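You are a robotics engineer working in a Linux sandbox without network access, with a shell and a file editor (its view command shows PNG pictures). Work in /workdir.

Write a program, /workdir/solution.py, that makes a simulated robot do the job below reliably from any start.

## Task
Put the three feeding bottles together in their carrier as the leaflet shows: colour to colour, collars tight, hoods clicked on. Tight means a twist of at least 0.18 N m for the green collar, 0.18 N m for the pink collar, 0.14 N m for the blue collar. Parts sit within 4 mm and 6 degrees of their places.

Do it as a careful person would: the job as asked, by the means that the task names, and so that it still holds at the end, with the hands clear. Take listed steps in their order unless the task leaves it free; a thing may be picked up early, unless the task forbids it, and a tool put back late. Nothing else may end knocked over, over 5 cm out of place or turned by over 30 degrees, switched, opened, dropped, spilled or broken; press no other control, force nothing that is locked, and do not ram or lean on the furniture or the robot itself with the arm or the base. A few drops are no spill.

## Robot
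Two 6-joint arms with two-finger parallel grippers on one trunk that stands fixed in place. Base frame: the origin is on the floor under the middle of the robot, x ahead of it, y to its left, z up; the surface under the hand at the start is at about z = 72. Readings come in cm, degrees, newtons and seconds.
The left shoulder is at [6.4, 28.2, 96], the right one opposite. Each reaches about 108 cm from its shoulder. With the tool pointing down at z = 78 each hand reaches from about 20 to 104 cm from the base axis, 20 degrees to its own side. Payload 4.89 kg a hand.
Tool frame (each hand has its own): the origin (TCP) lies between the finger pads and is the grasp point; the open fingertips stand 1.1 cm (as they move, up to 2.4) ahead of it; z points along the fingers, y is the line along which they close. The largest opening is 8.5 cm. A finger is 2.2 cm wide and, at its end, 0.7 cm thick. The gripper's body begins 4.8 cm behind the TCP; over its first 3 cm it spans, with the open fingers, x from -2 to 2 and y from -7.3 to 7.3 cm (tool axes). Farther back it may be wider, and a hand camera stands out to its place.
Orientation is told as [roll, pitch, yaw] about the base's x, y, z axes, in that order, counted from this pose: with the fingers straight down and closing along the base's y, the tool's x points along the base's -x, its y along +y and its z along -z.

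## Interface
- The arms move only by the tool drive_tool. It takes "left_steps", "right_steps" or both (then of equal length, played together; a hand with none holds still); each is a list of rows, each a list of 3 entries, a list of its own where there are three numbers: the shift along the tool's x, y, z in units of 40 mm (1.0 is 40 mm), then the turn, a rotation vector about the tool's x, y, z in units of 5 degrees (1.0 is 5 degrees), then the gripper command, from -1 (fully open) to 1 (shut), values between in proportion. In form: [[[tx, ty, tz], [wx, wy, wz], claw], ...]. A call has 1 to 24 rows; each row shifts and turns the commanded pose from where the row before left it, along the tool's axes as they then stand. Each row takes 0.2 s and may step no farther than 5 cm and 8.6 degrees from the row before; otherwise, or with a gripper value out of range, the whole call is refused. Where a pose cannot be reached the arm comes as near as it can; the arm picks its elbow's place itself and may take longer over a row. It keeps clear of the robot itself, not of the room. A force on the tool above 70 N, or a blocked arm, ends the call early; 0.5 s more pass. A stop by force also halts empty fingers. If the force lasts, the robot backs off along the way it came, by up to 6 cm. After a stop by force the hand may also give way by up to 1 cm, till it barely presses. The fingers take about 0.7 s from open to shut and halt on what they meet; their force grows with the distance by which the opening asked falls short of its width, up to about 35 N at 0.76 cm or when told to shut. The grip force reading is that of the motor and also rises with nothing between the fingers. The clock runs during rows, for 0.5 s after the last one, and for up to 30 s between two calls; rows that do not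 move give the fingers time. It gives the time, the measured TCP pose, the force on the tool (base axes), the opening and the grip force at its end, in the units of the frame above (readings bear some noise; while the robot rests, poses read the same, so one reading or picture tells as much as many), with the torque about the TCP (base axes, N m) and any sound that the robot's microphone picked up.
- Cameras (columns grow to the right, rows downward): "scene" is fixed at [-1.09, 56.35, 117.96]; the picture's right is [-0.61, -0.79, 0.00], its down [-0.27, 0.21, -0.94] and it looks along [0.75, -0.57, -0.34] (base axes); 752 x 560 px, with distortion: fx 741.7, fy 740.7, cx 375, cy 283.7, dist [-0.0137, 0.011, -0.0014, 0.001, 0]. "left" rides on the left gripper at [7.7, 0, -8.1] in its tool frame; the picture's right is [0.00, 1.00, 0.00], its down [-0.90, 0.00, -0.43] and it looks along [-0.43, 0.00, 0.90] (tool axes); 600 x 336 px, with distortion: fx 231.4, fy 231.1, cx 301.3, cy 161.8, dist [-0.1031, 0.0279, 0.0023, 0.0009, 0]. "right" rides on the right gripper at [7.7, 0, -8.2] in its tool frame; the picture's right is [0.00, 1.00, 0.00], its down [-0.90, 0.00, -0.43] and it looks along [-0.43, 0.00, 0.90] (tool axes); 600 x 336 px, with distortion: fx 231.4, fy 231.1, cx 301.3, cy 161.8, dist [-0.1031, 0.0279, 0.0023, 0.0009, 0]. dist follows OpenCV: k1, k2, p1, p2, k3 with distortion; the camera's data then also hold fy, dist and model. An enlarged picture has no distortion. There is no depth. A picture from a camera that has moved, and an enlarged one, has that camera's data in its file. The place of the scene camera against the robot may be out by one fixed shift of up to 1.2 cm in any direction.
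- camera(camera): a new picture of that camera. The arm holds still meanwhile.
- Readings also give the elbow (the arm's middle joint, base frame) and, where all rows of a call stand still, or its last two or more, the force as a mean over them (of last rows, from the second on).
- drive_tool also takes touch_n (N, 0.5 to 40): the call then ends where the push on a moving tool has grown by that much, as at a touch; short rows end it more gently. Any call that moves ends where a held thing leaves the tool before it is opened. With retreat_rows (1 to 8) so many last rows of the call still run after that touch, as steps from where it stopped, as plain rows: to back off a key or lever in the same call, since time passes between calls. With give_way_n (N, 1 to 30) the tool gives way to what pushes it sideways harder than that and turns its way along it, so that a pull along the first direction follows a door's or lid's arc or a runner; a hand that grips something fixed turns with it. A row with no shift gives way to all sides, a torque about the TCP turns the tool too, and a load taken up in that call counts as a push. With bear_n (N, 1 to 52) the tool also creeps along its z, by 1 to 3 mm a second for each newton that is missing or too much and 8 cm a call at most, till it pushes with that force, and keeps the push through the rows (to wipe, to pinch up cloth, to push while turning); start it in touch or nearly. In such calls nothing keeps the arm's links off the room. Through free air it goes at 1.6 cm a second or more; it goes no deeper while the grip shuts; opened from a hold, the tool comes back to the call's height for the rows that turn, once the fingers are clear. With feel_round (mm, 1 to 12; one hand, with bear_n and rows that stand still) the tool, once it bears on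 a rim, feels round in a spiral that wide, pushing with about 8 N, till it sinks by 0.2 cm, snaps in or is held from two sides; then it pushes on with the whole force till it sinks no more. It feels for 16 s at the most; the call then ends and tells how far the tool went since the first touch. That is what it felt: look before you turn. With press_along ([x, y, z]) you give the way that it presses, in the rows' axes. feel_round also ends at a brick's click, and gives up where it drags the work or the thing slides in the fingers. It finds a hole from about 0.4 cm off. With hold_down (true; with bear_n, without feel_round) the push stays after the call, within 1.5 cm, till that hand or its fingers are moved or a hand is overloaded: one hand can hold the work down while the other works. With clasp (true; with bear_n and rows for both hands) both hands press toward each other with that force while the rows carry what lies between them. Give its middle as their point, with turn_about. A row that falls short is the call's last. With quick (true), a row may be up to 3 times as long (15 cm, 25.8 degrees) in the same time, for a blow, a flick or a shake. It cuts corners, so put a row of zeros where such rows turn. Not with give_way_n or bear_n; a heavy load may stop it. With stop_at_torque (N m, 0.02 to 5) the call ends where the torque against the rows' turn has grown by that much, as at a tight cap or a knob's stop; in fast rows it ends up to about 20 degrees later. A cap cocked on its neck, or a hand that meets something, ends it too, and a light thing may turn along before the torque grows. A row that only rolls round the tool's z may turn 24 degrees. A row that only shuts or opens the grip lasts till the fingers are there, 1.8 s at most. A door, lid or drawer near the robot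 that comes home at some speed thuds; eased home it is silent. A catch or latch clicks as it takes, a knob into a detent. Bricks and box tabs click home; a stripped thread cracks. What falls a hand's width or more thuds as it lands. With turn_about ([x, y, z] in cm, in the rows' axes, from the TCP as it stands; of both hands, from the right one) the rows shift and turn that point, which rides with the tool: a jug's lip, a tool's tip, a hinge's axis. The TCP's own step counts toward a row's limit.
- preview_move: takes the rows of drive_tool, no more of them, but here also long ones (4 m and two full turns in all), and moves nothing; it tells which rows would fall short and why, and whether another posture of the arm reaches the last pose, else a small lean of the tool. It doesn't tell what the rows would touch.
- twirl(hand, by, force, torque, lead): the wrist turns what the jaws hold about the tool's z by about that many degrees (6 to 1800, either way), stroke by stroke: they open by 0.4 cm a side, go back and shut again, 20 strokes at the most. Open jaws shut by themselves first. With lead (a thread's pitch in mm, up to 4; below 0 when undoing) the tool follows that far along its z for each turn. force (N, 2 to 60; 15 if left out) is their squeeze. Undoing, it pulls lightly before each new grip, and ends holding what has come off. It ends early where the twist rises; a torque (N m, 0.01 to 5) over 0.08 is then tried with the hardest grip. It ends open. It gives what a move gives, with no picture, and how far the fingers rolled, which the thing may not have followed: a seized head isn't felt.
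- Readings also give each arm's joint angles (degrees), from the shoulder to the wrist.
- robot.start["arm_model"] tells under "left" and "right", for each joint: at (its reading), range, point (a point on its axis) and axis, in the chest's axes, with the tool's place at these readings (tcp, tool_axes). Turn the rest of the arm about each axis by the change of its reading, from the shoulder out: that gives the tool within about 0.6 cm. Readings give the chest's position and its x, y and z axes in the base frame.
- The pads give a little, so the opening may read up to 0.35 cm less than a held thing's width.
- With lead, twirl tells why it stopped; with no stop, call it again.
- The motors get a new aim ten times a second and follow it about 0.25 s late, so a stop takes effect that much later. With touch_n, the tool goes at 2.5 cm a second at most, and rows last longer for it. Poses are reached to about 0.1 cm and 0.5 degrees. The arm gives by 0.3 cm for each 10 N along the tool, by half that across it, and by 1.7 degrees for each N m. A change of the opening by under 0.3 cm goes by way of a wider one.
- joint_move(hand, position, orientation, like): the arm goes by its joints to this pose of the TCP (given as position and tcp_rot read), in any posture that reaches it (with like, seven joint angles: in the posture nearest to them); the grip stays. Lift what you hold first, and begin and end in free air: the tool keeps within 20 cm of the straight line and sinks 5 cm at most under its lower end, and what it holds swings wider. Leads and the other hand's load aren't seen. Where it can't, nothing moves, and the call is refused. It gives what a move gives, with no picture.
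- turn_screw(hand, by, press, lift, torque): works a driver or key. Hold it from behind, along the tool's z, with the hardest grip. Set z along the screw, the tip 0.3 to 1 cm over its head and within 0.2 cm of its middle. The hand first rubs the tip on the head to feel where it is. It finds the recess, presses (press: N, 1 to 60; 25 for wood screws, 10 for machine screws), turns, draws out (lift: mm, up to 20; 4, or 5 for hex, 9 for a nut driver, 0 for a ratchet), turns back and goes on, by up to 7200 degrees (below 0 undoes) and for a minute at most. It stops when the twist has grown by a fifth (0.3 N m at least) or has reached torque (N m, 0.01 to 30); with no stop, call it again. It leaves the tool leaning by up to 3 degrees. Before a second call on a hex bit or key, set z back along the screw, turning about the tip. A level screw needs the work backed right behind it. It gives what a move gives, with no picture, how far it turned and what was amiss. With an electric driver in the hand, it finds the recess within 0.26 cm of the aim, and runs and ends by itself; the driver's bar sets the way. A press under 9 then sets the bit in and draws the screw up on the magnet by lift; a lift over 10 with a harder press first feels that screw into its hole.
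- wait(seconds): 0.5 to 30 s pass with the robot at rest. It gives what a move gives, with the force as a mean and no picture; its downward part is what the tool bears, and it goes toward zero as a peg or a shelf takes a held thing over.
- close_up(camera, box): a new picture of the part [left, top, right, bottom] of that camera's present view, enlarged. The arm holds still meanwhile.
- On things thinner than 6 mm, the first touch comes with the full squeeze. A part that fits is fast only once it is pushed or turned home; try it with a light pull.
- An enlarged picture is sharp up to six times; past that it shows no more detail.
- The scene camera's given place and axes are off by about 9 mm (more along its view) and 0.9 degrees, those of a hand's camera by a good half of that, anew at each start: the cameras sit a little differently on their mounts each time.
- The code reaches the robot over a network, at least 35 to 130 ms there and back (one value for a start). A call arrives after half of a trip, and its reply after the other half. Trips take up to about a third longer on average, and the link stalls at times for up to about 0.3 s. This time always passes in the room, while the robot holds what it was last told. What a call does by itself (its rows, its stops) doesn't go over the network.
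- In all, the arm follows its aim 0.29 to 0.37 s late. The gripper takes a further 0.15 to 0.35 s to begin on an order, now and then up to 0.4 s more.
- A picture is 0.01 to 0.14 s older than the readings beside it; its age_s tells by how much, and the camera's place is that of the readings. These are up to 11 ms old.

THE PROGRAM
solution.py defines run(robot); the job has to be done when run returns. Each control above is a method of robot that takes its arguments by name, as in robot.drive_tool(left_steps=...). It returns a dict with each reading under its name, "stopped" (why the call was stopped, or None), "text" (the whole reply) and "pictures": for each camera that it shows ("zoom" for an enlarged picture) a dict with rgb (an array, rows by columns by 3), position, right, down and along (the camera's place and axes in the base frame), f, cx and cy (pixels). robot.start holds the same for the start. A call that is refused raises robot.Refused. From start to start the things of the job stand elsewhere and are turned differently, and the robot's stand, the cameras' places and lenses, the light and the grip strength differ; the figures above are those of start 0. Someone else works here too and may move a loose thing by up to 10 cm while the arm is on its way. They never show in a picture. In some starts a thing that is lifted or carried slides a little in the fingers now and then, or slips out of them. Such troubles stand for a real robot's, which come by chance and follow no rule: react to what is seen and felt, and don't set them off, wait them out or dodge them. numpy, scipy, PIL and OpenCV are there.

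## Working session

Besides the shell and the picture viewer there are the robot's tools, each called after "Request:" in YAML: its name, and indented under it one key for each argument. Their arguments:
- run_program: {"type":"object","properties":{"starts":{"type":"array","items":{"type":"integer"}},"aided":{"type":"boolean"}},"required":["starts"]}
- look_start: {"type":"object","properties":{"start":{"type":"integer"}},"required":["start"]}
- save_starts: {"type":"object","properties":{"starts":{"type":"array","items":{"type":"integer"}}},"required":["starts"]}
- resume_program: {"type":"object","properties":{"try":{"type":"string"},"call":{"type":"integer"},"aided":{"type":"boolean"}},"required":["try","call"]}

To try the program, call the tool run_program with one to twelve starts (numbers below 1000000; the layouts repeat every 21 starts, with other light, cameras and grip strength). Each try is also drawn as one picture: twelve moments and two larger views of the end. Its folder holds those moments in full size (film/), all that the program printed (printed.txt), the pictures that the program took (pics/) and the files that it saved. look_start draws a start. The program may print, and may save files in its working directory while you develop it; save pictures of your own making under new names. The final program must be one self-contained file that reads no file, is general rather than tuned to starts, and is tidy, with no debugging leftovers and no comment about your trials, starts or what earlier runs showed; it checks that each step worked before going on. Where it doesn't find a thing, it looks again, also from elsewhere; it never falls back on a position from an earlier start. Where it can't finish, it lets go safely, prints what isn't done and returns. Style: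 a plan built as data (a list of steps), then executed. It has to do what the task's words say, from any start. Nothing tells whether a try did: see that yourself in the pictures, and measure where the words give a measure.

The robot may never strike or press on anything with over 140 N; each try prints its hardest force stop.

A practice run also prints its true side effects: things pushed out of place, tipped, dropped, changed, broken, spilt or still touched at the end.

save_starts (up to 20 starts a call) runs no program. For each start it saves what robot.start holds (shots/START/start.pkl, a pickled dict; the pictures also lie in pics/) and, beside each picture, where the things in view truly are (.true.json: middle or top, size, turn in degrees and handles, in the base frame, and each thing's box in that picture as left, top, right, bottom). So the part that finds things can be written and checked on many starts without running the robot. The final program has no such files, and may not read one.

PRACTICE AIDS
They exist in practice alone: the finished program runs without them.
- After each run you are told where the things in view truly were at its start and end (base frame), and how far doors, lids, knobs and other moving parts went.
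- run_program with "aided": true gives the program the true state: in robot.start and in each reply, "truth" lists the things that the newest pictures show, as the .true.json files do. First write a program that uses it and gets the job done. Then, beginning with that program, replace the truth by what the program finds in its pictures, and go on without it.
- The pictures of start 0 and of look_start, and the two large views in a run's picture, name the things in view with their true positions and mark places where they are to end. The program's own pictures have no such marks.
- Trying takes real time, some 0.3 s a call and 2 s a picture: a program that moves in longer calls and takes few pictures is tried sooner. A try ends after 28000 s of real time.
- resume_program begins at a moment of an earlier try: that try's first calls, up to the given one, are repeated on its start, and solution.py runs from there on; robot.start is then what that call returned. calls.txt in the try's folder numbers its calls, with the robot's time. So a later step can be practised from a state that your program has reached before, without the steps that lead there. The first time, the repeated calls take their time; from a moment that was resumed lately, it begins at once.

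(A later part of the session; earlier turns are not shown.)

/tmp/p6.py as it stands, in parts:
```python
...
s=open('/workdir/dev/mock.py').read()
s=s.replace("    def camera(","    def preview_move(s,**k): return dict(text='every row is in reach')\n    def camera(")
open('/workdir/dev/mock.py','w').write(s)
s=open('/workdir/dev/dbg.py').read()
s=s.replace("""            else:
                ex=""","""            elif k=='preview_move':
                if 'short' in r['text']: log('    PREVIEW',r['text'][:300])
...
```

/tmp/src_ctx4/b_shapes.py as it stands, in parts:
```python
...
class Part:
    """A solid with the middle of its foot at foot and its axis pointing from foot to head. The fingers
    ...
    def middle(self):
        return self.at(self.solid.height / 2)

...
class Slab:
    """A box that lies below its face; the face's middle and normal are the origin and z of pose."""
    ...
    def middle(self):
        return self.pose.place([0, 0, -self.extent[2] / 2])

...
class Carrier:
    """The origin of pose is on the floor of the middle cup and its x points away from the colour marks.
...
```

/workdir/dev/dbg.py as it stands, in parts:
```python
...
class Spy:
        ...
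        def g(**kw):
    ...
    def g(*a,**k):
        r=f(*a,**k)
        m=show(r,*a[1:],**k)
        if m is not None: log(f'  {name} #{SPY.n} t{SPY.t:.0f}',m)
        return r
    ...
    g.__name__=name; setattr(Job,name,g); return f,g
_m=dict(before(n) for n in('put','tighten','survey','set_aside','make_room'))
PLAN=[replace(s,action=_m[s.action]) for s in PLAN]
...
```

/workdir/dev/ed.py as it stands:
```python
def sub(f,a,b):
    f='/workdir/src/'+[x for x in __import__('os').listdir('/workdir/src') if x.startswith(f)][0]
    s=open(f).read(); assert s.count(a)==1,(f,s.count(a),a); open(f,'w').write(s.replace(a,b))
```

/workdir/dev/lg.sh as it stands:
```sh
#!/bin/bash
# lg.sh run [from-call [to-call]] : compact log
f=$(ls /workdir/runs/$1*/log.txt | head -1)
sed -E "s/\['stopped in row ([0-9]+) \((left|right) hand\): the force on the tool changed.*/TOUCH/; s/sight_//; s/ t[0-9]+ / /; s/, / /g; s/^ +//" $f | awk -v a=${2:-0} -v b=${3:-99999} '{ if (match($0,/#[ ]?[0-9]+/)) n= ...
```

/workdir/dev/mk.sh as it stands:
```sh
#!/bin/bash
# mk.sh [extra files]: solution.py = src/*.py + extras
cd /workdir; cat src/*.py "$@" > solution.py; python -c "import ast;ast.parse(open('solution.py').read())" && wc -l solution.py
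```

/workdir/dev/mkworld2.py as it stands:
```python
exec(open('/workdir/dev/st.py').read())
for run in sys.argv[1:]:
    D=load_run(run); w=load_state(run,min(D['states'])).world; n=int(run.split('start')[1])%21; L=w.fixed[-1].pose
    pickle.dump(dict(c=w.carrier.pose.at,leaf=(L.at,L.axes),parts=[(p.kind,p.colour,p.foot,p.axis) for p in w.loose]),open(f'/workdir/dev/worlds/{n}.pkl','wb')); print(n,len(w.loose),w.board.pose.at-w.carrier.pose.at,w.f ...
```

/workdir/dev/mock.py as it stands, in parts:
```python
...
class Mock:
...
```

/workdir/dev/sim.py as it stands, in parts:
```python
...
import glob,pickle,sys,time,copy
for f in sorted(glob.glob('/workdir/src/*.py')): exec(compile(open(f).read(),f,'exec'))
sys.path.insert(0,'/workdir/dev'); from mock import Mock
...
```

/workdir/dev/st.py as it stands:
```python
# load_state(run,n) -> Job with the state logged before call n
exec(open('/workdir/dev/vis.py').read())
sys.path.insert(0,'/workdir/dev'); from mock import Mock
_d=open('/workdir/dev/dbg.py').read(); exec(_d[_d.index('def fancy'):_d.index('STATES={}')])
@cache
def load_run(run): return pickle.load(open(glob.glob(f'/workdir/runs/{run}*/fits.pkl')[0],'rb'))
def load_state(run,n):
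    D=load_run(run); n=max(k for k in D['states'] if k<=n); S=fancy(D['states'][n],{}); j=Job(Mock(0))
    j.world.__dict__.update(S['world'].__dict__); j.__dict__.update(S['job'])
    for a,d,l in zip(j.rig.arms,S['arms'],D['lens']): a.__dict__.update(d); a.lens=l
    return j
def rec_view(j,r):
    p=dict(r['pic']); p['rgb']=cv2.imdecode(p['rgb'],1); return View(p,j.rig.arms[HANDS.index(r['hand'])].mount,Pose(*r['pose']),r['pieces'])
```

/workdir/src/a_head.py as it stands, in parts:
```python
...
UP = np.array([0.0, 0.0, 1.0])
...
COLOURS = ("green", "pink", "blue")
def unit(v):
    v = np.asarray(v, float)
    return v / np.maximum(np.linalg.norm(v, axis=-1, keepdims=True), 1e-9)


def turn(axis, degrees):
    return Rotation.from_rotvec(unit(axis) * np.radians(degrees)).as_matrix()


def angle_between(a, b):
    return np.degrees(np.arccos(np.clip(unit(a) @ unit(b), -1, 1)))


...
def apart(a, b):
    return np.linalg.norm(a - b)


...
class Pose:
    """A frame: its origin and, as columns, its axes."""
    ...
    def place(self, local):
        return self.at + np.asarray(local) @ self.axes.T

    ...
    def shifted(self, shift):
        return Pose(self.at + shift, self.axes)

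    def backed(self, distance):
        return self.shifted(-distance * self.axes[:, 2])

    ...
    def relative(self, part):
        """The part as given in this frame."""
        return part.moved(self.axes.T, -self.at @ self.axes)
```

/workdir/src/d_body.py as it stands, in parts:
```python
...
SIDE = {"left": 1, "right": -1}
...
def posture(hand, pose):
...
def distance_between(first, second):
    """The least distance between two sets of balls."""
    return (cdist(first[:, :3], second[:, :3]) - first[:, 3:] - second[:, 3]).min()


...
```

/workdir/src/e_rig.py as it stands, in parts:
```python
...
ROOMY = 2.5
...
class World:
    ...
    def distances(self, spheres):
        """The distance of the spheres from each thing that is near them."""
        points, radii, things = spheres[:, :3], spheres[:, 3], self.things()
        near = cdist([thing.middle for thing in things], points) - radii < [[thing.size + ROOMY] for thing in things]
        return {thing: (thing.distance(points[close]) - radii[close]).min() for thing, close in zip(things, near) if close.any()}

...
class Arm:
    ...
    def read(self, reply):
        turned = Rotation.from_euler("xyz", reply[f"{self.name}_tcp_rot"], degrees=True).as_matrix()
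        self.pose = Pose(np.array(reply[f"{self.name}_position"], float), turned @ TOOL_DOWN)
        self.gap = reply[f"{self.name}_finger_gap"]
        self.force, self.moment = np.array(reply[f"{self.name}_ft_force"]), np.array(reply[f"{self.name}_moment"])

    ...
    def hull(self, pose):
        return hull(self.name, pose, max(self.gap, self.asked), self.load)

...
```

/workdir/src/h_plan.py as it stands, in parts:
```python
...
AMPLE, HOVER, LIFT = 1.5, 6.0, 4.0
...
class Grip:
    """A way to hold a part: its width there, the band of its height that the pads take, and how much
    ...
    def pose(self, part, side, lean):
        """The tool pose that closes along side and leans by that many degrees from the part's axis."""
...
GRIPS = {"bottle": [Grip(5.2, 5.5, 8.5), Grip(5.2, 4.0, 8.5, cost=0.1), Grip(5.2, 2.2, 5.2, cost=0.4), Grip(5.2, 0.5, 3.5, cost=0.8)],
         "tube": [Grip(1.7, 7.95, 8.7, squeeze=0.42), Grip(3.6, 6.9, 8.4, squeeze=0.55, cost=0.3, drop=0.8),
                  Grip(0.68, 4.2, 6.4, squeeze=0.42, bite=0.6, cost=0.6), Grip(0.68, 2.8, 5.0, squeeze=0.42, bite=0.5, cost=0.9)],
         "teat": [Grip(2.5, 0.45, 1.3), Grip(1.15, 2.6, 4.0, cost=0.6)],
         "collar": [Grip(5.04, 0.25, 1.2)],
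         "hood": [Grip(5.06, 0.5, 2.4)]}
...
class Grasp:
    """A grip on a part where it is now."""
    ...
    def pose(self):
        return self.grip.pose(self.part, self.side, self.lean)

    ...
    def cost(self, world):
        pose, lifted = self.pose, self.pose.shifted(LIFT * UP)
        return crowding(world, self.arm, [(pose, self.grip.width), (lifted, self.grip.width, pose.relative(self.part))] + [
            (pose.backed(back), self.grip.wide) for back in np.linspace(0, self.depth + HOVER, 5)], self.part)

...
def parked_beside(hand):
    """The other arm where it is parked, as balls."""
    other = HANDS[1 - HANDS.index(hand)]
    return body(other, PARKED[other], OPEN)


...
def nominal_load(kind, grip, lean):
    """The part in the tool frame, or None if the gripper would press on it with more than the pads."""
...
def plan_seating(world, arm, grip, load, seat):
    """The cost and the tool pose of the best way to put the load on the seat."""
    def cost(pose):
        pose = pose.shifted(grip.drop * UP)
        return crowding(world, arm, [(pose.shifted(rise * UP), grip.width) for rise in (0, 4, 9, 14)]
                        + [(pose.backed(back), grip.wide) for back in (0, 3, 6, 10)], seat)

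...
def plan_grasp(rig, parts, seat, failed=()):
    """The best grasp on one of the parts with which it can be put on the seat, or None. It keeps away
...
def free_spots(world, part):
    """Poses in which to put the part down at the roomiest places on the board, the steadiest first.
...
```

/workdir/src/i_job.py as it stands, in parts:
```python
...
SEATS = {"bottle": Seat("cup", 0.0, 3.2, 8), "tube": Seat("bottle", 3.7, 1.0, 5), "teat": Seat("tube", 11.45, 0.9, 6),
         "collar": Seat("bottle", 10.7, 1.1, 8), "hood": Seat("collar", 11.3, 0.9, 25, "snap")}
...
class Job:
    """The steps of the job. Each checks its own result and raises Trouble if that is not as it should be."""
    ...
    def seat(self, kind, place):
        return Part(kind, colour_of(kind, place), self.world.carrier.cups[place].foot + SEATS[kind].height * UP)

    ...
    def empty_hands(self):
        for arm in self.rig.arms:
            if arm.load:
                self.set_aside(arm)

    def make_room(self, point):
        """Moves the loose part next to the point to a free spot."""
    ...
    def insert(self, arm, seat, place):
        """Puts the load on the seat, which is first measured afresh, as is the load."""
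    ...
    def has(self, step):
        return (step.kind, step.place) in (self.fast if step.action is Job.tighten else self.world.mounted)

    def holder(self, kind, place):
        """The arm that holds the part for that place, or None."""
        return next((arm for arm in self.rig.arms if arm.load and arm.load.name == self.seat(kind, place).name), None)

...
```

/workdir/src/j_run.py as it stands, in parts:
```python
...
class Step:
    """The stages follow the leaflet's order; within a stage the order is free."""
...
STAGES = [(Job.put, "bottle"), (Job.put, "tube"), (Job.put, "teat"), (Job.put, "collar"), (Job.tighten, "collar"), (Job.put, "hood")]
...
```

```bash
cd /workdir && export OMP_NUM_THREADS=1; python dev/mkworld2.py 023_start17 023_start18 023_start19; for s in 12 13 6 15; do echo "=== $s"; dev/lg.sh 023_start$s | cut -c1-190 | grep -B7 -A9 TROUBLE | grep -v "^--" | tail -n +1 | awk '/no way to bring/{skip=1} {print}' | tail -19; done
```

```text
17 15 [-6.006  0.018 -0.6  ] [-8.997 17.001  0.   ]
18 15 [-5.995  0.017 -0.6  ] [-9.023 16.988  0.   ]
19 15 [-6.013  0.065 -0.6  ] [-8.968 17.017  0.   ]
=== 12
find_parts #212 bo0.75 ho0.78 co0.76 co0.74 ho0.73 ho0.73 co0.72 te0.68 te0.67 te0.64 tu0.56 tu0.51 tu0.51
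>put #212 bottle blue
load #484 gap 5.1 sc 0.69 change 0.11 ERR [0.02 0.02 -0.03] tilt 2.6/3
# 491 right {'touch_n': 8} [69.65 5.11 86.61] gap 5.1 F [-1.1 -0.2 0.9] M [-0.02 -0.01 0.0] TOUCH
lower #491 True short 0.07 off [0.16 -0.0] F [-1.1 -0.2 0.9] gap 5.1
inspect #495 green collar sc 0.65 d [-0.05 -0.01 0.09] ERR [0.01 -0.04 0.04] tilt 0.5/0
>put #497 collar pink
loose #501 pink collar sc 0.59 d [-0.02 0.0 -0.07] ERR [0.02 0.01 -0.04] tilt 0.0/0
loose #503 pink collar sc 0.60 d [0.0 -0.02 0.02] ERR [0.03 -0.01 -0.02] tilt 0.0/0
TROUBLE #508 the fingers missed the pink collar
>survey #510
find_parts #538 ho0.78 ho0.73 co0.73 co0.72 ho0.72
>put #538 collar pink
loose #541 pink collar sc 0.63 d [-0.07 -0.02 -0.05] ERR [0.02 -0.06 -0.03] tilt 0.0/0
loose #543 pink collar sc 0.64 d [-0.0 0.0 0.02] ERR [0.02 -0.06 -0.01] tilt 0.0/0
close_on #549 right w5.04 gap 5.1 lean 0
standing #557 pink bottle sc 0.53 d [0.02 0.01 0.0] ERR [0.05 0.04 -0.05] tilt 0.0/0
load #559 gap 5.1 sc 0.74 change 0.03 ERR [-0.06 0.02 -0.02] tilt 0.2/0
# 566 right {'touch_n': 8} [69.48 -2.93 86.65] gap 5.1 F [0.0 -0.2 1.5] M [0.0 -0.02 0.0] TOUCH
=== 13
standing #278 blue bottle sc 0.54 d [0.06 -0.04 0.0] ERR [0.05 0.03 -0.0] tilt 0.0/0
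load #280 gap 1.6 sc 0.62 change 0.18 ERR [0.02 0.01 0.01] tilt 1.2/1
# 287 left {'touch_n': 5} [53.67 -15.3 87.36] gap 1.6 F [-0.2 1.5 1.2] M [-0.02 -0.02 -0.02] TOUCH
lower #287 True short -0.00 off [0.02 0.03] F [-0.2 1.5 1.2] gap 1.6
inspect #291 white tube sc 0.49 d [0.05 0.09 -0.06] ERR [-0.0 0.03 -0.01] tilt 0.1/0
>put #294 teat green
loose #300 amber teat sc 0.70 d [-0.05 -0.02 0.21] ERR [-0.02 -0.04 0.16] tilt 0.0/0
TROUBLE #302 the amber teat is not where it was
>survey #302
find_parts #331 ho0.78 co0.76 co0.75 ho0.74 co0.71 ho0.61 te0.65 te0.62 te0.59
>put #331 teat green
loose #334 amber teat sc 0.67 d [-0.09 -0.01 0.16] ERR [-0.05 0.02 0.14] tilt 0.0/0
loose #336 amber teat sc 0.68 d [-0.01 0.01 0.04] ERR [-0.06 0.02 0.18] tilt 0.0/0
close_on #342 right w2.5 gap 2.55 lean 0
standing #351 white tube sc 0.53 d [-0.05 0.04 -0.0] ERR [-0.04 -0.04 0.05] tilt 0.0/0
load #353 gap 2.55 sc 0.63 change 0.16 ERR [-0.02 -0.04 0.01] tilt 0.3/1
# 357 right {'touch_n': 6} [54.48 0.17 88.08] gap 2.55 F [0.1 -0.6 -0.3] M [0.0 0.0 0.0] TOUCH
=== 6
find_parts #178 bo0.55 bo0.35 co0.77 co0.73 co0.73 ho0.68 ho0.59 ho0.46 te0.53 te0.52 te0.47 tu0.46 tu0.46 tu0.44
>put #178 bottle pink
close_on #540 right w5.04 gap 4.92 lean 0
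standing #549 blue bottle sc 0.56 d [0.14 0.02 0.0] ERR [0.03 0.03 -0.03] tilt 0.0/0
load #551 gap 4.92 sc 0.70 change 0.11 ERR [-0.08 0.0 0.02] tilt 2.0/1
# 556 right {'touch_n': 8} [59.8 -16.07 87.59] gap 4.92 F [0.2 0.6 0.1] M [-0.01 0.0 0.02] TOUCH
# 557 right {'bear_n': 11.2 'feel_round': 3} [59.81 -16.31 87.57] gap 4.92 F [-0.1 0.7 7.6] M [0.02 0.16 -0.03] ['the right tool went since the first touch: [0.02 -0.24 0.0]']
feel moved [0.01 -0.24 -0.02]
lower #557 False short 0.98 off [0.09 -0.2] F [-0.1 0.7 7.6] gap 4.92
TROUBLE #558 the blue collar stopped short of its place
>put #558 collar blue
standing #567 blue bottle sc 0.54 d [0.16 -0.04 -0.0] ERR [0.05 -0.03 -0.04] tilt 0.0/0
load #569 gap 4.92 sc 0.74 change 0.01 ERR [-0.02 -0.02 0.03] tilt 0.2/1
# 575 right {'touch_n': 8} [59.68 -16.2 86.7] gap 4.92 F [-0.5 -0.2 0.4] M [0.04 -0.03 -0.01] TOUCH
lower #575 True short 0.11 off [-0.05 -0.02] F [-0.5 -0.2 0.4] gap 4.92
inspect #579 blue collar sc 0.68 d [-0.17 -0.05 0.08] ERR [-0.03 -0.08 -0.05] tilt 0.1/0
>tighten #581 collar green
standing #588 green bottle sc 0.70 d [-0.05 -0.08 0.0] ERR [-0.04 -0.1 -0.03] tilt 0.0/0
close_on #595 left w5.2 gap 5.16 lean -66
=== 15
find_parts #302 ho0.78 co0.77 co0.73 co0.72 ho0.67 ho0.59 te0.62 tu0.59 te0.58 te0.58
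>put #302 tube blue
lower #405 True short -0.03 off [0.16 0.06] F [-0.5 -0.3 -0.6] gap 2.55
inspect #409 amber teat sc 0.65 d [0.08 0.04 -0.01] ERR [-0.01 -0.02 -0.05] tilt 0.4/0
>put #411 teat blue
loose #415 amber teat sc 0.69 d [0.02 -0.04 0.24] ERR [0.04 -0.0 0.21] tilt 0.0/0
loose #417 amber teat sc 0.70 d [0.01 -0.02 0.04] ERR [0.05 -0.02 0.24] tilt 0.0/0
close_on #423 right w2.5 gap 2.54 lean 0
# 426 right {} [52.71 -14.85 92.23] gap 1.14 F [0.0 0.7 0.0] M [0.03 0.01 -0.02] ['heard: thud' 'stopped in row 15 (right hand): the held thing left the tool; the commanded pose is now the m
TROUBLE #426 the amber teat has left the fingers
>survey #426
find_parts #454 ho0.79 co0.77 co0.74 co0.73 ho0.67 ho0.60 te0.57
>put #454 teat blue
loose #457 amber teat sc 0.68 d [-0.07 0.01 0.21] ERR [-0.03 0.03 0.2] tilt 0.0/0
loose #459 amber teat sc 0.69 d [-0.01 -0.01 0.01] ERR [-0.04 0.02 0.21] tilt 0.0/0
close_on #465 right w2.5 gap 2.53 lean 0
standing #474 white tube sc 0.49 d [0.0 -0.05 -0.0] ERR [-0.04 0.06 0.06] tilt 0.0/0
load #476 gap 2.53 sc 0.72 change 0.18 ERR [0.03 0.05 -0.04] tilt 0.4/1
# 483 right {'touch_n': 6} [59.47 -21.1 88.86] gap 2.53 F [0.1 -0.5 0.3] M [0.01 0.01 0.04] TOUCH
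```

```bash
cd /workdir && export OMP_NUM_THREADS=1; cat > /tmp/q.py <<'E'
exec(open('/workdir/dev/st.py').read())
for run,ns,name in(('023_start12',(497,538),'pink collar'),('023_start13',(294,331),'amber teat'),('023_start15',(411,454),'amber teat')):
    for n in ns: print(run,n,[(p.middle.round(1).tolist(),round(p.tilt)) for p in load_state(run,n).world.loose if p.name==name])
E
python /tmp/q.py; cat src/c_view.py src/g_detect.py
```

```text
023_start12 497 [([56.7, -37.3, 74.0], 0)]
023_start12 538 [([53.3, -34.7, 74.0], 0)]
023_start13 294 [([43.7, -24.4, 75.0], 0), ([32.2, -15.4, 74.4], 25), ([31.9, 24.9, 74.4], 22)]
023_start13 331 [([38.5, -16.1, 75.0], 0), ([32.2, -15.4, 74.5], 25), ([31.9, 24.9, 74.4], 22)]
023_start15 411 [([44.6, -7.6, 75.0], 0)]
023_start15 454 [([49.4, -12.6, 75.0], 0)]
# ---------------------------------------------------------------- pictures

SPOKES = unit([spoke for spoke in product((-1, 0, 1), repeat=3) if any(spoke)])


class Mount:
    """How a hand camera really sits, against its nominal place (a shift and a turn in its own axes),
    and the log colour in which it shows the grey board."""

    def __init__(self):
        self.shift, self.turn, self.grey = np.zeros(3), np.zeros(3), np.zeros(3)


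class View:
    """A hand camera's picture, taken with the tool at that pose. pieces are the sets of balls, such as
    the fingers, that are in its way."""

    def __init__(self, picture, mount, tool, pieces=()):
        self.rgb, self.mount, self.tool, self.pieces = picture["rgb"], mount, tool, pieces
        self.f = np.array([picture["f"], picture.get("fy", picture["f"])], float)
        self.centre = np.array([picture["cx"], picture["cy"]], float) - 0.5
        self.dist = np.array(picture.get("dist", np.zeros(5)), float)
        self.size = np.array(self.rgb.shape[1::-1])
        self.levels, self.masks = [np.log(self.rgb.astype(np.float32) + 12)], {}
        self.update()

    def update(self):
        """Takes up the mount's present calibration."""
        self.eye = self.tool.place(CAMERA.at + CAMERA.axes @ self.mount.shift)
        self.axes = self.tool.axes @ CAMERA.axes @ Rotation.from_rotvec(self.mount.turn).as_matrix()
        self.cover = None

    def project(self, points):
        local = (points - self.eye) @ self.axes
        x, y = np.clip(np.moveaxis(local[..., :2] / np.maximum(local[..., 2:], 0.5), -1, 0), -4, 4)
        k1, k2, p1, p2, k3 = self.dist
        r2 = x * x + y * y
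        gain = 1 + r2 * (k1 + r2 * (k2 + r2 * k3))
        bent = np.stack([x * gain + 2 * p1 * x * y + p2 * (r2 + 2 * x * x),
                         y * gain + p1 * (r2 + 2 * y * y) + 2 * p2 * x * y], -1)
        return np.where(((local[..., 2] > 0.5) & (r2 < 4))[..., None], bent * self.f + self.centre, -1e3)

    def rays(self, pixels):
        matrix = np.array([[self.f[0], 0, self.centre[0]], [0, self.f[1], self.centre[1]], [0, 0, 1]])
        flat = cv2.undistortPointsIter(np.array(pixels, float).reshape(-1, 1, 2), matrix, self.dist, None, None,
                                       (cv2.TERM_CRITERIA_COUNT, 30, 0))[:, 0]
        return unit(np.c_[flat, np.ones(len(flat))] @ self.axes.T)

    def on_level(self, pixels, z):
        rays = self.rays(pixels)
        return self.eye + rays * (z - self.eye[2]) / np.minimum(rays[:, 2:], -0.05)

    def pixel_size(self, point):
        return max((point - self.eye) @ self.axes[:, 2], 1.0) / self.f[0]

    def locate(self, points):
        """The rows and columns of the points, and which of them are in the picture and not behind the gripper."""
        if self.cover is None:
            self.cover = np.full(self.rgb.shape[:2], np.inf, np.float32)
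            for piece in self.pieces:
                rim = (piece[:, None, :3] + (piece[:, None, 3:] + 0.05) * SPOKES).reshape(-1, 3)
                np.minimum(self.cover, ((rim - self.eye) @ self.axes[:, 2]).min(), out=self.cover, where=self.area(rim))
        pixels = self.project(points)
        inside = np.all((pixels > 2) & (pixels < self.size - 3), axis=-1)
        u, v = np.moveaxis(np.where(inside[..., None], pixels + 0.5, 0).astype(int), -1, 0)
        return v, u, inside & ((points - self.eye) @ self.axes[:, 2] < self.cover[v, u])

    def area(self, points):
        """The pixels within the outline of the points."""
        pixels, mask = self.project(points), np.zeros(self.rgb.shape[:2], np.uint8)
        pixels = pixels[pixels[:, 0] != -1e3]
        if len(pixels) > 2:
            cv2.fillConvexPoly(mask, cv2.convexHull(pixels.astype(np.int32)), 1)
        return mask > 0

    def shows(self, points):
        return self.locate(points)[2]

    def coloured(self, colour):
        """How much each pixel looks like that colour, from 0 to 1, and where that tells anything:
        wide white areas, such as the floor, do not."""
        if colour not in self.masks:
            red, green, blue = np.moveaxis(cv2.GaussianBlur(self.levels[0], None, 0.6) - self.mount.grey, -1, 0)
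            warm, greenish, light = red - blue, green - (red + blue) / 2, (red + green + blue) / 3
            ramps = {"green": [(greenish, 0.12, 0.22)], "pink": [(greenish, -0.1, -0.2)], "blue": [(warm, -0.14, -0.28)],
                     "amber": [(warm, 0.54, 0.68), (greenish, -0.05, 0.02)],
                     "white": [(warm, 0.02, 0.06), (warm, 0.28, 0.18), (np.abs(greenish), 0.08, 0.04), (light, -0.45, 0.1)]}
            mask = np.prod([np.clip((x - none) / (full - none), 0, 1) for x, none, full in ramps[colour]], axis=0)
            telling = np.ones(mask.shape, bool)
            if colour == "white":
                width = int(5 * self.f[0] / max(self.eye[2] - 78, 10))
                wide = cv2.morphologyEx(np.uint8(mask > 0.15), cv2.MORPH_CLOSE, np.ones((3, 3)))
                wide = cv2.morphologyEx(wide, cv2.MORPH_OPEN, np.ones((width, width)))
                telling = cv2.dilate(wide, np.ones((width // 4 + 1,) * 2)) == 0
            self.masks[colour] = mask, telling
        return self.masks[colour]

    def sample(self, points, grain=0.0):
        """Log colours where the points (rows, columns, 3) fall, smoothed to about grain pixels."""
        level = int(np.clip(np.log2(max(grain, 1)), 0, 4))
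        while len(self.levels) <= level:
            self.levels.append(cv2.pyrDown(self.levels[-1]))
        pixels = (self.project(points) / 2 ** level).astype(np.float32)
        return cv2.remap(self.levels[level], pixels, None, cv2.INTER_LINEAR, borderMode=cv2.BORDER_REPLICATE)


class Edges:
    """A part's predicted edges in one picture, with how much the picture looks like that edge at
    each offset along their normals."""
    STEPS = 24

    def __init__(self, part, view, reach, others=()):
        points, normals, free = part.outline(view.eye)
        seen = view.shows(points) & view.shows(points + 0.15 * normals)
        self.share = seen.mean() if len(seen) else 0.0
        for other in others:
            if seen.any():
                seen[seen] = ~other.hides(points[seen], view.eye)
        self.points, self.normals, self.free, self.view = points[seen], normals[seen], free[seen], view
        self.count = int(seen.sum())
        if not self.count:
            return
        pixel = view.pixel_size(self.points.mean(axis=0))
        self.step = max(reach / self.STEPS, pixel / 2)
        self.blur = max(2 * self.step, pixel, 0.025)
        offsets = self.step * np.arange(-self.STEPS, self.STEPS + 1)
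        colours = view.sample(self.points[:, None] + offsets[:, None] * self.normals[:, None], self.blur / pixel)
        sigma = self.blur / self.step
        fall = -ndimage.gaussian_filter1d(colours, sigma, axis=1, order=1, mode="nearest") * sigma * 3.0
        plain = np.hypot(0.7 * fall.mean(-1), 1.5 * fall.std(-1))
        signed = fall @ np.array(TINTS.get(part.colour, (0, 0, 0)), np.float32)
        weight = np.where(self.free, 0.15, 1.0)[:, None] if part.kind != "dot" else 0.0
        self.strength = weight * plain + (1 - weight) * signed if part.colour in TINTS else plain
        self.likeness = np.tanh(self.strength / 0.2) * np.where(self.free, 1.0, 0.5)[:, None]

    def nearest(self, expected, spread):
        """The offset of the likeliest edge about each expected offset, and its weight."""
        s = self.strength
        index = np.arange(1, s.shape[1] - 1)
        peak = (s[:, 1:-1] >= s[:, :-2]) & (s[:, 1:-1] > s[:, 2:])
        miss = ((index - self.STEPS) * self.step - expected[:, None]) / max(spread, 1.5 * self.step)
        merit = np.where(peak, np.maximum(self.likeness[:, 1:-1], 0), 0) * np.exp(-0.5 * miss ** 2)
        best, rows = merit.argmax(axis=1) + 1, np.arange(len(s))
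        a, b, c = s[rows, best - 1], s[rows, best], s[rows, best + 1]
        vertex = np.clip(0.5 * (a - c) / np.minimum(a - 2 * b + c, -1e-9), -0.5, 0.5)
        return (best + vertex - self.STEPS) * self.step, merit.max(axis=1)


def best_change(edges, slopes, spread, stiffness, pull=0.0, search=True, widths=(2.0, 1.5, 1.0, 1.0)):
    """The change of the unknowns that lays the edges on the pictures. slopes tells how each edge
    point's offset depends on them; spread is how far each may be off; stiffness and pull state a
    quadratic prior. Returns the change and the mean likeness reached."""
    slope = np.concatenate(slopes)
    step = np.concatenate([np.full(e.count, e.step) for e in edges])
    likeness = np.concatenate([e.likeness for e in edges])
    rows = np.arange(len(slope))

    def merit(changes, use=rows):
        index = np.rint(changes @ slope[use].T / step[use]).astype(int) + Edges.STEPS
        return likeness[use, np.clip(index, 0, 2 * Edges.STEPS)].mean(axis=-1)

    change = np.zeros(slope.shape[1])
    if search:
        random, use = np.random.default_rng(0), rows[::1 + len(rows) // 500]
        shape = np.linalg.cholesky(np.linalg.inv(np.diag(1 / np.square(spread)) + stiffness))
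        change = shape @ shape.T @ (pull + change)
        for scale in (1.0, 0.6, 0.35, 0.2):
            trials = change + scale * np.r_[np.zeros((1, len(change))), random.normal(size=(300, len(change)))] @ shape.T
            cost = 0.5 * np.sum(trials @ stiffness * trials, axis=1) - trials @ (pull + 0 * change)
            change = trials[np.argmax(merit(trials, use) - 0.003 * cost)]
    for width in widths:
        found = [e.nearest(s @ change, width * e.blur) for e, s in zip(edges, slopes)]
        offset, weight = (np.concatenate(column) for column in zip(*found))
        weight = weight / np.concatenate([np.full(e.count, 2 * e.blur) for e in edges]) ** 2
        normal = slope.T @ (weight[:, None] * slope) + stiffness + np.diag(0.1 / np.square(spread))
        change = np.linalg.solve(normal, slope.T @ (weight * offset) + pull)
    return change, float(merit(change))


def neighbours(part, things):
    """The things that may hide some of the part."""
    return [thing for thing in things if isinstance(thing, Part) and thing is not part and apart(thing.middle, part.middle) < 20]


def fit(part, views, reaches, things=(), lean=10.0, prior=None):
    """The part moved so that its edges lie on those in the views, searching as far as each of the
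    reaches in turn. lean is how many degrees its axis may be off (with 0 it is kept); prior(part)
    gives further (direction, point, distance, tolerance) conditions on where points of it lie."""
    others = neighbours(part, things)
    for stage, reach in enumerate(reaches):
        edges = [e for e in (Edges(part, view, reach, others) for view in views) if e.count > 8]
        if not edges:
            return replace(part, score=0.0)
        middle, turns = part.middle, np.array(across(part.axis)).T

        def slope(points, normals):
            return np.c_[normals, np.cross(points - middle, normals) @ turns]

        stiffness, pull = np.diag([0, 0, 0, 1e10, 1e10]) * (lean == 0), np.zeros(5)
        for direction, point, distance, tolerance in prior(part) if prior else ():
            row = slope(point[None], direction[None])[0]
            stiffness += np.outer(row, row) / tolerance ** 2
            pull += row * (distance - point @ direction) / tolerance ** 2
        spread = np.array([0.4 * reach] * 3 + [np.radians(lean + 0.1) * reach / reaches[0]] * 2)
        change, score = best_change(edges, [slope(e.points, e.normals) for e in edges], spread, stiffness, pull,
                                    search=stage == 0 or reach > 0.3)
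        axis = Rotation.from_rotvec(turns @ change[3:]).apply(part.axis)
        part = replace(part, foot=middle + change[:3] - axis * part.solid.height / 2, axis=axis, score=score)
    return part


# ---------------------------------------------------------------- finding the parts

# The tilts, in degrees from upright, at which each kind of part can rest on a level surface.
RESTS = {"bottle": (0, 90), "hood": (0, 94, 180), "collar": (0, 90, 180), "teat": (0, 108, 180), "tube": (0, 79, 180)}


class ColourVolume:
    """How much each place over the table looks like each colour, on average over the views."""
    CELL = 0.5

    def __init__(self, views, low, high, colours, known):
        self.low = np.array(low, float)
        grid = np.stack(np.meshgrid(*(np.arange(a, b, self.CELL) for a, b in zip(low, high)), indexing="ij"), -1)
        self.points = grid.astype(np.float32)
        sums = {colour: np.zeros((2, *grid.shape[:3]), np.float32) for colour in colours}
        for view in views:
            rows, columns, seen = view.locate(self.points)
            for colour, (total, count) in sums.items():
                mask, telling = view.coloured(colour)
                for thing in known:
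                    if colour == "white" and thing.kind in ("leaflet", "plate", "cup"):
                        telling = telling & ~view.area(thing.surface())
                counts = seen & telling[rows, columns]
                total += mask[rows, columns] * counts
                count += counts
        self.shares = {colour: total / np.maximum(count + 0.3, min(len(views), 3)) for colour, (total, count) in sums.items()}
        for thing in known:
            self.remove(thing)

    def remove(self, thing):
        """Takes out what a known thing accounts for."""
        first, last = (np.maximum((thing.middle + sign * (thing.size + 1) - self.low) / self.CELL, 0).astype(int) for sign in (-1, 1))
        box = tuple(slice(a, b + 1) for a, b in zip(first, last))
        taken = thing.distance(self.points[box]) < (0.2 if thing.kind in GROUND else 0.6)
        for share in self.shares.values():
            share[box][taken] = 0

    def guesses(self, kind, colour, world, count, perched=False):
        """The poses in which a part would best be filled with its colour: a few at each of that many
        places. They rest on the ground or, if perched, are at any height and tilt."""
        share = self.shares[colour]
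        if perched:
            middles, tilts, step = self.points[ndimage.maximum_filter(share > 0.5, 3)], range(0, 181, 30), 30
        else:
            middles, tilts, step = self.points[ndimage.maximum_filter(share.max(axis=2) > 0.5, 7), 0], RESTS[kind], 15
        found, ground = [], world.ground(middles)
        for tilt in tilts if len(middles) else ():
            for direction in range(0, 360, step if 0 < tilt < 180 else 360):
                axis = turn(heading(direction), tilt) @ UP
                part = Part(kind, colour, -axis * SOLIDS[kind].height / 2, axis)
                points = part.surface(0.8)
                if not perched:
                    middles[:, 2] = ground - points[:, 2].min()
                points = points[np.linspace(0, len(points) - 1, 40).astype(int)] * [0.85, 0.85, 1]
                index = np.rint((middles[:, None] + points - self.low) / self.CELL).astype(int)
                fill = share.ravel()[np.ravel_multi_index(index.T, share.shape, mode="clip")].mean(axis=0)
                for _ in range(count):
                    best = np.argmax(fill)
                    found.append(replace(part, foot=part.foot + middles[best], score=fill[best] + 0.1 * (tilt == 0)))
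                    fill[np.linalg.norm(middles - middles[best], axis=1) < 2.5] = 0
        places = []
        for part in sorted(found, key=lambda part: -part.score):
            place = next((place for place in places if apart(place[0].middle, part.middle) < part.size + 0.5), None)
            if place is None:
                places.append([part])
            elif len(place) < 4 and all(part.axis @ other.axis < 0.75 for other in place):
                place.append(part)
        return [part for place in places[:count] for part in place if part.score > max(0.3, 0.6 * place[0].score)]


def filled(part, views, things):
    """How much of what the views show of the part has its colour."""
    points, others = part.surface(0.8), neighbours(part, things)
    points = part.at((points - part.foot) @ part.axis[:, None]) * 0.2 + points * 0.8
    shares = []
    for view in views:
        rows, columns, seen = view.locate(points)
        for other in others:
            seen[seen] = ~other.hides(points[seen], view.eye)
        shares.append(view.coloured(part.colour)[0][rows[seen], columns[seen]])
    shares = np.concatenate(shares)
    return shares.mean() if len(shares) else 0.0


def evident(part, views, things):
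    """Whether the views show the part there, by its colour or by its edges."""
    return filled(part, views, things) > 0.3 or fit(part, views, (0.2,), things, lean=0).score > 0.35


def fit_loose(guess, views, world, things, reaches=(1.2, 0.7, 0.4), lean=14):
    """A loose part fitted to the views, and scored by its edges and its colour. A guess that rests on
    the ground stays on it."""
    def resting(part):
        point = world.lowest(part)
        return [(UP, point, world.ground(point), 0.1)]

    things, prior = neighbours(guess, things), None if world.perched(guess) else resting
    part = fit(guess, views, reaches, things, lean, prior)
    points, upright = part.surface(), UP * np.sign(part.axis[2])
    if prior and abs(part.axis[2]) > 0.97 and np.ptp(world.ground(points[points[:, 2] < points[:, 2].min() + 1.5])) == 0:
        part = fit(replace(part, foot=part.middle - upright * part.solid.height / 2, axis=upright), views, reaches[-2:], things, 0, prior)
    return replace(part, score=part.score * filled(part, views, things))


def detect(wanted, views, world, seats):
    """Finds the wanted (kind, colour) pairs, as far as they are there. Large kinds come first; of each, first those
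    that plainly rest on the ground, then those that may be perched on something, such as on one of the seats."""
    middle, top = world.board.pose.at, max(part.middle[2] + 7 for part in seats)
    volume = ColourVolume(views, [*middle[:2] - [26, 62], world.table + 0.25], [*middle[:2] + [34, 62], top],
                          {colour for _, colour in wanted}, world.things())
    found, missing = [], Counter(wanted)
    for kinds, perched in product((("bottle",), ("hood", "collar"), ("teat", "tube")), (False, True)):
        guesses = []
        for (kind, colour), count in missing.items():
            if kind in kinds and count:
                guesses += volume.guesses(kind, colour, world, 1 + 2 * count)
                if perched:
                    guesses += volume.guesses(kind, colour, world, 1 + count, perched)
                    guesses += [replace(seat, colour=colour) for seat in seats if seat.kind == kind]
        fits = [fit_loose(guess, views, world, world.things() + found) for guess in guesses]
        for part in sorted(fits, key=lambda part: -part.score * (1 - 0.1 * (part.tilt > 135) - 0.15 * world.perched(part))):
            surface = part.surface()
            if (missing[part.kind, part.colour] and part.score > (0.2 if perched else 0.42)
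                    and all(apart(other.middle, part.middle) > 2.8 for other in found)
                    and all(thing.distance(surface).min() > -0.45 for thing in found + list(world.mounted.values()))):
                missing[part.kind, part.colour] -= 1
                found.append(part)
                volume.remove(part)
    return found
```

```bash
cd /workdir && export OMP_NUM_THREADS=1; python - <<'E'
import sys; sys.path.insert(0,'dev')
from ed import sub
sub('a','from collections import Counter\n','from collections import Counter\nfrom copy import copy\n')
sub('h','def plan_grasp(rig, parts, seat, failed=()):','def plan_grasp(world, arms, parts, seat, failed=()):')
sub('h','return plan_seating(rig.world, arm, grip, nominal_load','return plan_seating(world, arm, grip, nominal_load')
sub('h','placing + grasp.cost(rig.world) + 0.2','placing + grasp.cost(world) + 0.2')
sub('h','product(GRIPS[seat.kind], rig.arms)','product(GRIPS[seat.kind], arms)')
sub('i','plan_grasp(self.rig, [part], spot, self.tried)','plan_grasp(self.world, self.rig.arms, [part], spot, self.tried)')
sub('i','plan_grasp(self.rig, parts, seat, self.tried)','plan_grasp(world, self.rig.arms, parts, seat, self.tried)')
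E
cat > /tmp/q.py <<'E'
import glob,pickle,sys,time
for f in sorted(glob.glob('/workdir/src/*.py')): exec(compile(open(f).read(),f,'exec'))
sys.path.insert(0,'/workdir/dev'); from mock import Mock
for n in map(int,sys.argv[1:]):
    D=pickle.load(open(f'/workdir/dev/worlds/{n}.pkl','rb')); j=Job(Mock(0)); w=j.world
    w.carrier=Carrier(Pose(D['c'],np.eye(3)),COLOURS); w.board=Slab('board','slate',Pose(D['c']+[-6,0,-.6],np.eye(3)),np.array([30,74,1.]))
    w.fixed=[w.board,Slab('leaflet','paper',Pose(*D['leaf']),np.array([29.7,42,17.]))]+[Part('peg','grey',w.board.pose.place([-9,y,0])) for y in(17,24.5,32)]; w.loose=[Part(*a) for a in D['parts']]
    out=[]
    for part in w.loose:
        d=min(apart(part.middle[:2],c.foot[:2]) for c in w.carrier.cups.values())
        if d>17: continue
        kinds=[*SEATS][:[*SEATS].index(part.kind)+1]; place=part.colour if part.colour in COLOURS else COLOURS[1]
        later=copy(w); later.loose=[part]; later.mounted={k:j.seat(*k) for k in product(kinds,COLOURS) if k!=(part.kind,place)}
        t=time.time(); g=plan_grasp(later,j.rig.arms,[part],j.seat(part.kind,place))
        c=g.cost(later) if g else 99
        out.append(f"{part.kind}{(part.middle-D['c'])[:2].round().astype(int).tolist()} d{d:.0f} t{part.tilt:.0f} c{c:.1f}"+(f" L{g.lean}" if g and g.lean else '') if c>.3 or d<11 else '.')
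    print(n,' | '.join(out),flush=True)
E
(python /tmp/q.py 0 1 2 3 4 5 6 7 8 9 > /tmp/a.txt & python /tmp/q.py 10 11 12 13 14 15 16 17 18 19 > /tmp/b.txt; wait); cat /tmp/a.txt /tmp/b.txt
```

```text
0 . | . | collar[-11, 1] d11 t0 c0.0 | . | .
1 bottle[-4, 18] d11 t0 c0.0 | collar[3, -18] d11 t0 c0.0 | teat[-10, -3] d10 t0 c0.0
2 . | . | teat[8, 10] d8 t1 c0.0 | .
3 . | . | . | hood[3, -19] d11 t0 c0.0 L-10 | teat[10, -6] d10 t30 c0.0 L-10
4 . | . | . | . | . | .
5 . | teat[2, 18] d10 t0 c0.0 | .
6 . | . | . | .
7 . | . | .
8 . | . | . | . | teat[3, 17] d9 t0 c0.0
9 . | . | . | tube[9, 6] d9 t72 c0.1 L50
10 . | . | tube[-10, 18] d14 t80 c0.5 L-60 | .
11 . | . | . | .
12 . | . | .
13 . | . | .
14 . | . | . | .
15 . | . | .
16 bottle[8, -3] d9 t1 c0.0 | . | . | . | . | teat[-10, 11] d10 t0 c0.0
17 . | . | . | .
18 . | . | hood[-10, -7] d10 t0 c0.0 L-10 | . | tube[8, 3] d9 t88 c99.0
19 . | bottle[-11, 10] d11 t0 c0.0 | . | . | teat[1, -18] d10 t0 c0.0
```

```bash
cd /workdir && export OMP_NUM_THREADS=1; cat > /tmp/q2.py <<'E'
exec(open('/workdir/dev/st.py').read())
j=load_state('023_start18',256); w=j.world
def why(arm,stands,work):
    sp=min(posture(arm.name,s[0]).spare for s in stands)
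    if sp<4: return -9,f'joint{sp:.0f}'
    S=np.concatenate([hull(arm.name,*s) for s in stands]); a=S[S[:,1]*SIDE[arm.name]<0]
    if len(a) and distance_between(a,parked_beside(arm.name))<ROOMY: return -8,'parked'
    d={t:v for t,v in w.distances(S).items() if t is not work}; t=min(d,key=d.get)
    return d[t],' '.join(f'{t.kind}{v:.2f}' for t,v in d.items() if v<.5)
part=[p for p in w.loose if p.kind=='tube'][0]
level=unit(np.cross(part.axis,UP))
for grip,arm in product(GRIPS['tube']+[Grip(0.68,0.6,2.8,squeeze=.42,bite=.5)],j.rig.arms):
    R=[]
    for lean in range(-150,151,10):
        if not nominal_load('tube',grip,lean): continue
        for spin in range(0,360,15):
            side=turn(part.axis,spin)@level
            if angle_between(turn(side,lean)@part.axis,UP)<65:
                g=Grasp(arm,part,grip,side,lean); P=g.pose
                R.append((*why(arm,[(P,grip.width),(P.shifted(LIFT*UP),grip.width,P.relative(part))]+[(P.backed(b),grip.wide) for b in np.linspace(0,g.depth+HOVER,5)],part),lean,spin))
    print(grip.width,grip.low,arm.name,[r[1:] for r in sorted(R,reverse=True)[:3]])
E
python /tmp/q2.py
```

```text
1.7 7.95 left [('table0.28 board-0.27 leaflet-0.23', 90, 15), ('table0.28 board-0.27 leaflet-0.23', -90, 195), ('table0.31 board0.02 leaflet-0.29', -70, 195)]
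1.7 7.95 right [('table0.28 board-0.27 leaflet-0.23', 90, 15), ('table0.28 board-0.27 leaflet-0.23', -90, 195), ('table-0.17 board-0.29 leaflet-0.04', -60, 210)]
3.6 6.9 left [('table-0.26 board-0.14 leaflet-0.20 cup0.21 bottle0.03', -120, 165), ('table-0.26 board-0.14 leaflet-0.20', 120, 345), ('table-0.38 board-0.26 leaflet-0.37 bottle0.35', -110, 165)]
3.6 6.9 right [('board-0.37 leaflet-0.58', 90, 0), ('board-0.37 leaflet-0.58', -90, 180), ('table0.35 board-0.65 leaflet-0.11 bottle0.45', 100, 0)]
0.68 4.2 left [('board0.04 bottle0.47', 90, 0), ('board-0.13 leaflet0.50', -90, 165), ('board-0.13 leaflet0.05', 90, 345)]
0.68 4.2 right [('board0.04 bottle0.47', 90, 0), ('board-0.14', 80, 0), ('board-0.14', -80, 180)]
0.68 2.8 left [('board-0.10 bottle0.21 tube0.14', -80, 180), ('board-0.10', 80, 0), ('board0.09 bottle-0.20', 90, 0)]
0.68 2.8 right [('board-0.10 bottle0.21 tube0.14', -80, 180), ('board-0.10', 80, 0), ('board0.09 bottle-0.20', 90, 0)]
0.68 0.6 left [('board-0.23 plate-0.11 bottle0.03 bottle-0.21 tube0.37', 100, 0), ('board-0.23 plate-0.11 bottle0.03 bottle-0.21 tube0.37', -100, 180), ('board-0.32 plate0.34', 90, 345)]
0.68 0.6 right [('board-0.23 plate-0.11 bottle0.03 bottle-0.21 tube0.37', 100, 0), ('board-0.23 plate-0.11 bottle0.03 bottle-0.21 tube0.37', -100, 180), ('board0.02 plate0.14 bottle-0.35 tube0.40', 90, 0)]
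```

```bash
cd /workdir && export OMP_NUM_THREADS=1; python - <<'E'
import sys; sys.path.insert(0,'dev')
from ed import sub
sub('h','''Grip(0.68, 4.2, 6.4, squeeze=0.42, bite=0.6, cost=0.6), Grip(0.68, 2.8, 5.0, squeeze=0.42, bite=0.5, cost=0.9)],''',
'''Grip(0.68, 4.2, 6.4, squeeze=0.42, bite=0.6, cost=0.6), Grip(0.68, 2.8, 5.0, squeeze=0.42, bite=0.5, cost=0.9),
                  Grip(0.68, 4.2, 6.4, squeeze=0.42, bite=0.3, cost=1.8)],''')
sub('i','''        self.surveyed = self.just_surveyed = False
        self.blocked,''','''        self.surveyed = self.just_surveyed = self.cleared = False
        self.blocked,''')
sub('i','''    def lower(self, arm, goal, seat):''','''    def gets_hemmed_in(self, part):
        """Whether the part will be hard to get at once all that may go in before it stands in the carrier."""
        if min(apart(part.middle[:2], cup.foot[:2]) for cup in self.world.carrier.cups.values()) > 14:
            return False
        kinds, place = [*SEATS][:[*SEATS].index(part.kind) + 1], part.colour if part.colour in COLOURS else COLOURS[1]
        later = copy(self.world)
        later.loose, later.mounted = [part], {key: self.seat(*key) for key in product(kinds, COLOURS) if key != (part.kind, place)}
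        grasp = plan_grasp(later, self.rig.arms, [part], self.seat(part.kind, place))
        return grasp is None or grasp.cost(later) > 1

    def lower(self, arm, goal, seat):''')
sub('i','''    def put(self, kind, place):
''','''    def clear_space(self):
        """Moves away, while they can still be reached, the parts that the bottles would hem in."""
        self.empty_hands()
        for part in list(filter(self.gets_hemmed_in, self.world.loose)):
            self.make_room(part.middle)
        self.cleared, self.tried = True, []

    def put(self, kind, place):
''')
sub('i','''    def has(self, step):
        return (step.kind, step.place) in (self.fast if step.action is Job.tighten else self.world.mounted)

''','''    def has(self, step):
        if step.action is Job.clear_space:
            return self.cleared
        return step.part in (self.fast if step.action is Job.tighten else self.world.mounted)

''')
sub('j','''    """The stages follow the leaflet's order; within a stage the order is free."""
    stage: int
    action: callable
    kind: str
    place: str

    def __str__(self):
        return f"{self.action.__name__} the {self.kind} at the {self.place} mark"
''','''    """The stages follow the leaflet's order; within a stage the order is free. part is a kind of part and
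    the colour of its place."""
    stage: int
    action: callable
    part: tuple = ()

    def __str__(self):
        return self.action.__name__.replace("_", " ") + (" the {} at the {} mark".format(*self.part) if self.part else "")
''')
sub('j','''PLAN = [Step(stage, action, kind, place) for stage, (action, kind) in enumerate(STAGES) for place in COLOURS]''',
'''PLAN = [Step(0, Job.clear_space)] + [Step(stage, action, (kind, place)) for stage, (action, kind) in enumerate(STAGES, 1) for place in COLOURS]''')
sub('j','''key=lambda step: (step.stage, not job.holder(step.kind, step.place), failures[step] // 2))
            step.action(job, step.kind, step.place)''','''key=lambda step: (step.stage, not (step.part and job.holder(*step.part)), failures[step] // 2))
            step.action(job, *step.part)''')
E
sed -i "s/for n in('put','tighten','survey','set_aside','make_room')/for n in('put','tighten','survey','set_aside','make_room','clear_space')/" dev/dbg.py
dev/mk.sh dev/dbg.py; (timeout 550 python dev/sim.py 18 17 2>&1 | tail -30) & (timeout 550 python dev/sim.py 19 9 2>&1 | tail -30); wait
cat > /tmp/q3.py <<'E'
exec(open('/workdir/dev/st.py').read())
j=load_state('023_start18',256); w=j.world; part=[p for p in w.loose if p.kind=='tube'][0]
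for spot in free_spots(w,part):
    g=plan_grasp(w,j.rig.arms,[part],spot); print(spot.middle.round(1),round(spot.tilt),g and (g.arm.name,g.grip,g.lean,g.cost(w)))
    if g: break
E
python /tmp/q3.py
```

```text
1996 solution.py
All three bottles are put together.
== 19 seated 15 calls 399 t 896 hits {} cpu 33
Trying to put the bottle at the pink mark: there is no way to bring the pink bottle to its place.
   sim: set down pink bottle [ 44.5 -29.   78.6] 0
All three bottles are put together.
== 9 seated 15 calls 420 t 940 hits {} cpu 54
   sim: set down white tube [ 51.5 -18.   74.1] 79
All three bottles are put together.
== 18 seated 15 calls 424 t 956 hits {} cpu 52
Trying to put the tube at the blue mark: there is no way to bring the white tube to its place.
   sim: set down white tube [53.5 25.  74.2] 79
All three bottles are put together.
== 17 seated 15 calls 430 t 988 hits {} cpu 54
[65.5 30.  74.1] 79 ('left', Grip(width=0.68, low=4.2, high=6.4, squeeze=0.42, bite=0.3, cost=1.8, drop=0.0), -80, np.float64(0.7193686344159207))
```

```bash
cd /workdir && dev/mk.sh && python - <<'E'
import ast,re,collections
src=open('solution.py').read(); t=ast.parse(src)
words=collections.Counter(re.findall(r'[A-Za-z_]\w*',src))
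defs=set()
for n in ast.walk(t):
    if isinstance(n,(ast.FunctionDef,ast.ClassDef)): defs.add(n.name)
    if isinstance(n,ast.Name) and isinstance(n.ctx,ast.Store): defs.add(n.id)
    if isinstance(n,ast.Attribute) and isinstance(n.ctx,ast.Store): defs.add(n.attr)
    if isinstance(n,ast.alias): defs.add(n.asname or n.name)
    if isinstance(n,ast.arg): defs.add(n.arg)
print('once:',[d for d in defs if words[d]<2])
loads={n.attr for n in ast.walk(t) if isinstance(n,ast.Attribute) and isinstance(n.ctx,ast.Load)}
print('attrs never read:',{n.attr for n in ast.walk(t) if isinstance(n,ast.Attribute) and isinstance(n.ctx,ast.Store)}-loads)
for f in ast.walk(t):
    if isinstance(f,ast.FunctionDef):
        L={n.id for n in ast.walk(f) if isinstance(n,ast.Name) and isinstance(n.ctx,ast.Load)}
        u=[x for x in [a.arg for a in f.args.args]+[n.id for n in ast.walk(f) if isinstance(n,ast.Name) and isinstance(n.ctx,ast.Store)] if x not in L and x not in('_','self')]
        if u: print(f.name,u)
print('longest',sorted(len(l) for l in src.splitlines())[-8:], sum(len(l)>130 for l in src.splitlines()))
print([l.strip() for l in src.splitlines() if '#' in l and '-----' not in l])
E
grep -n "open(\|truth\|pickle\|import " solution.py
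```

```text
1886 solution.py
once: ['__str__', 'on_level', '__post_init__']
attrs never read: {'force'}
longest [136, 136, 138, 140, 141, 143, 143, 150] 16
['# Weights on log red, green and blue that make a thing of each colour stand out from its surroundings.', '# The tilts, in degrees from upright, at which each kind of part can rest on a level surface.', '# The vent tubes are brittle, so they are squeezed gently. The grips near a foot serve only to move a part elsewhere.', '# A collar goes down by PITCH a turn, and takes between these many degrees to be tight.', '# Places for the cameras as (eye, target, yaw). They are given from the middle cup and for the left hand.']
6:from collections import Counter
7:from copy import copy
8:from dataclasses import dataclass, field, replace
9:from functools import cache
10:from itertools import permutations, product
12:import cv2
13:import numpy as np
14:from scipy import ndimage
15:from scipy.spatial.distance import cdist
16:from scipy.spatial.transform import Rotation
```

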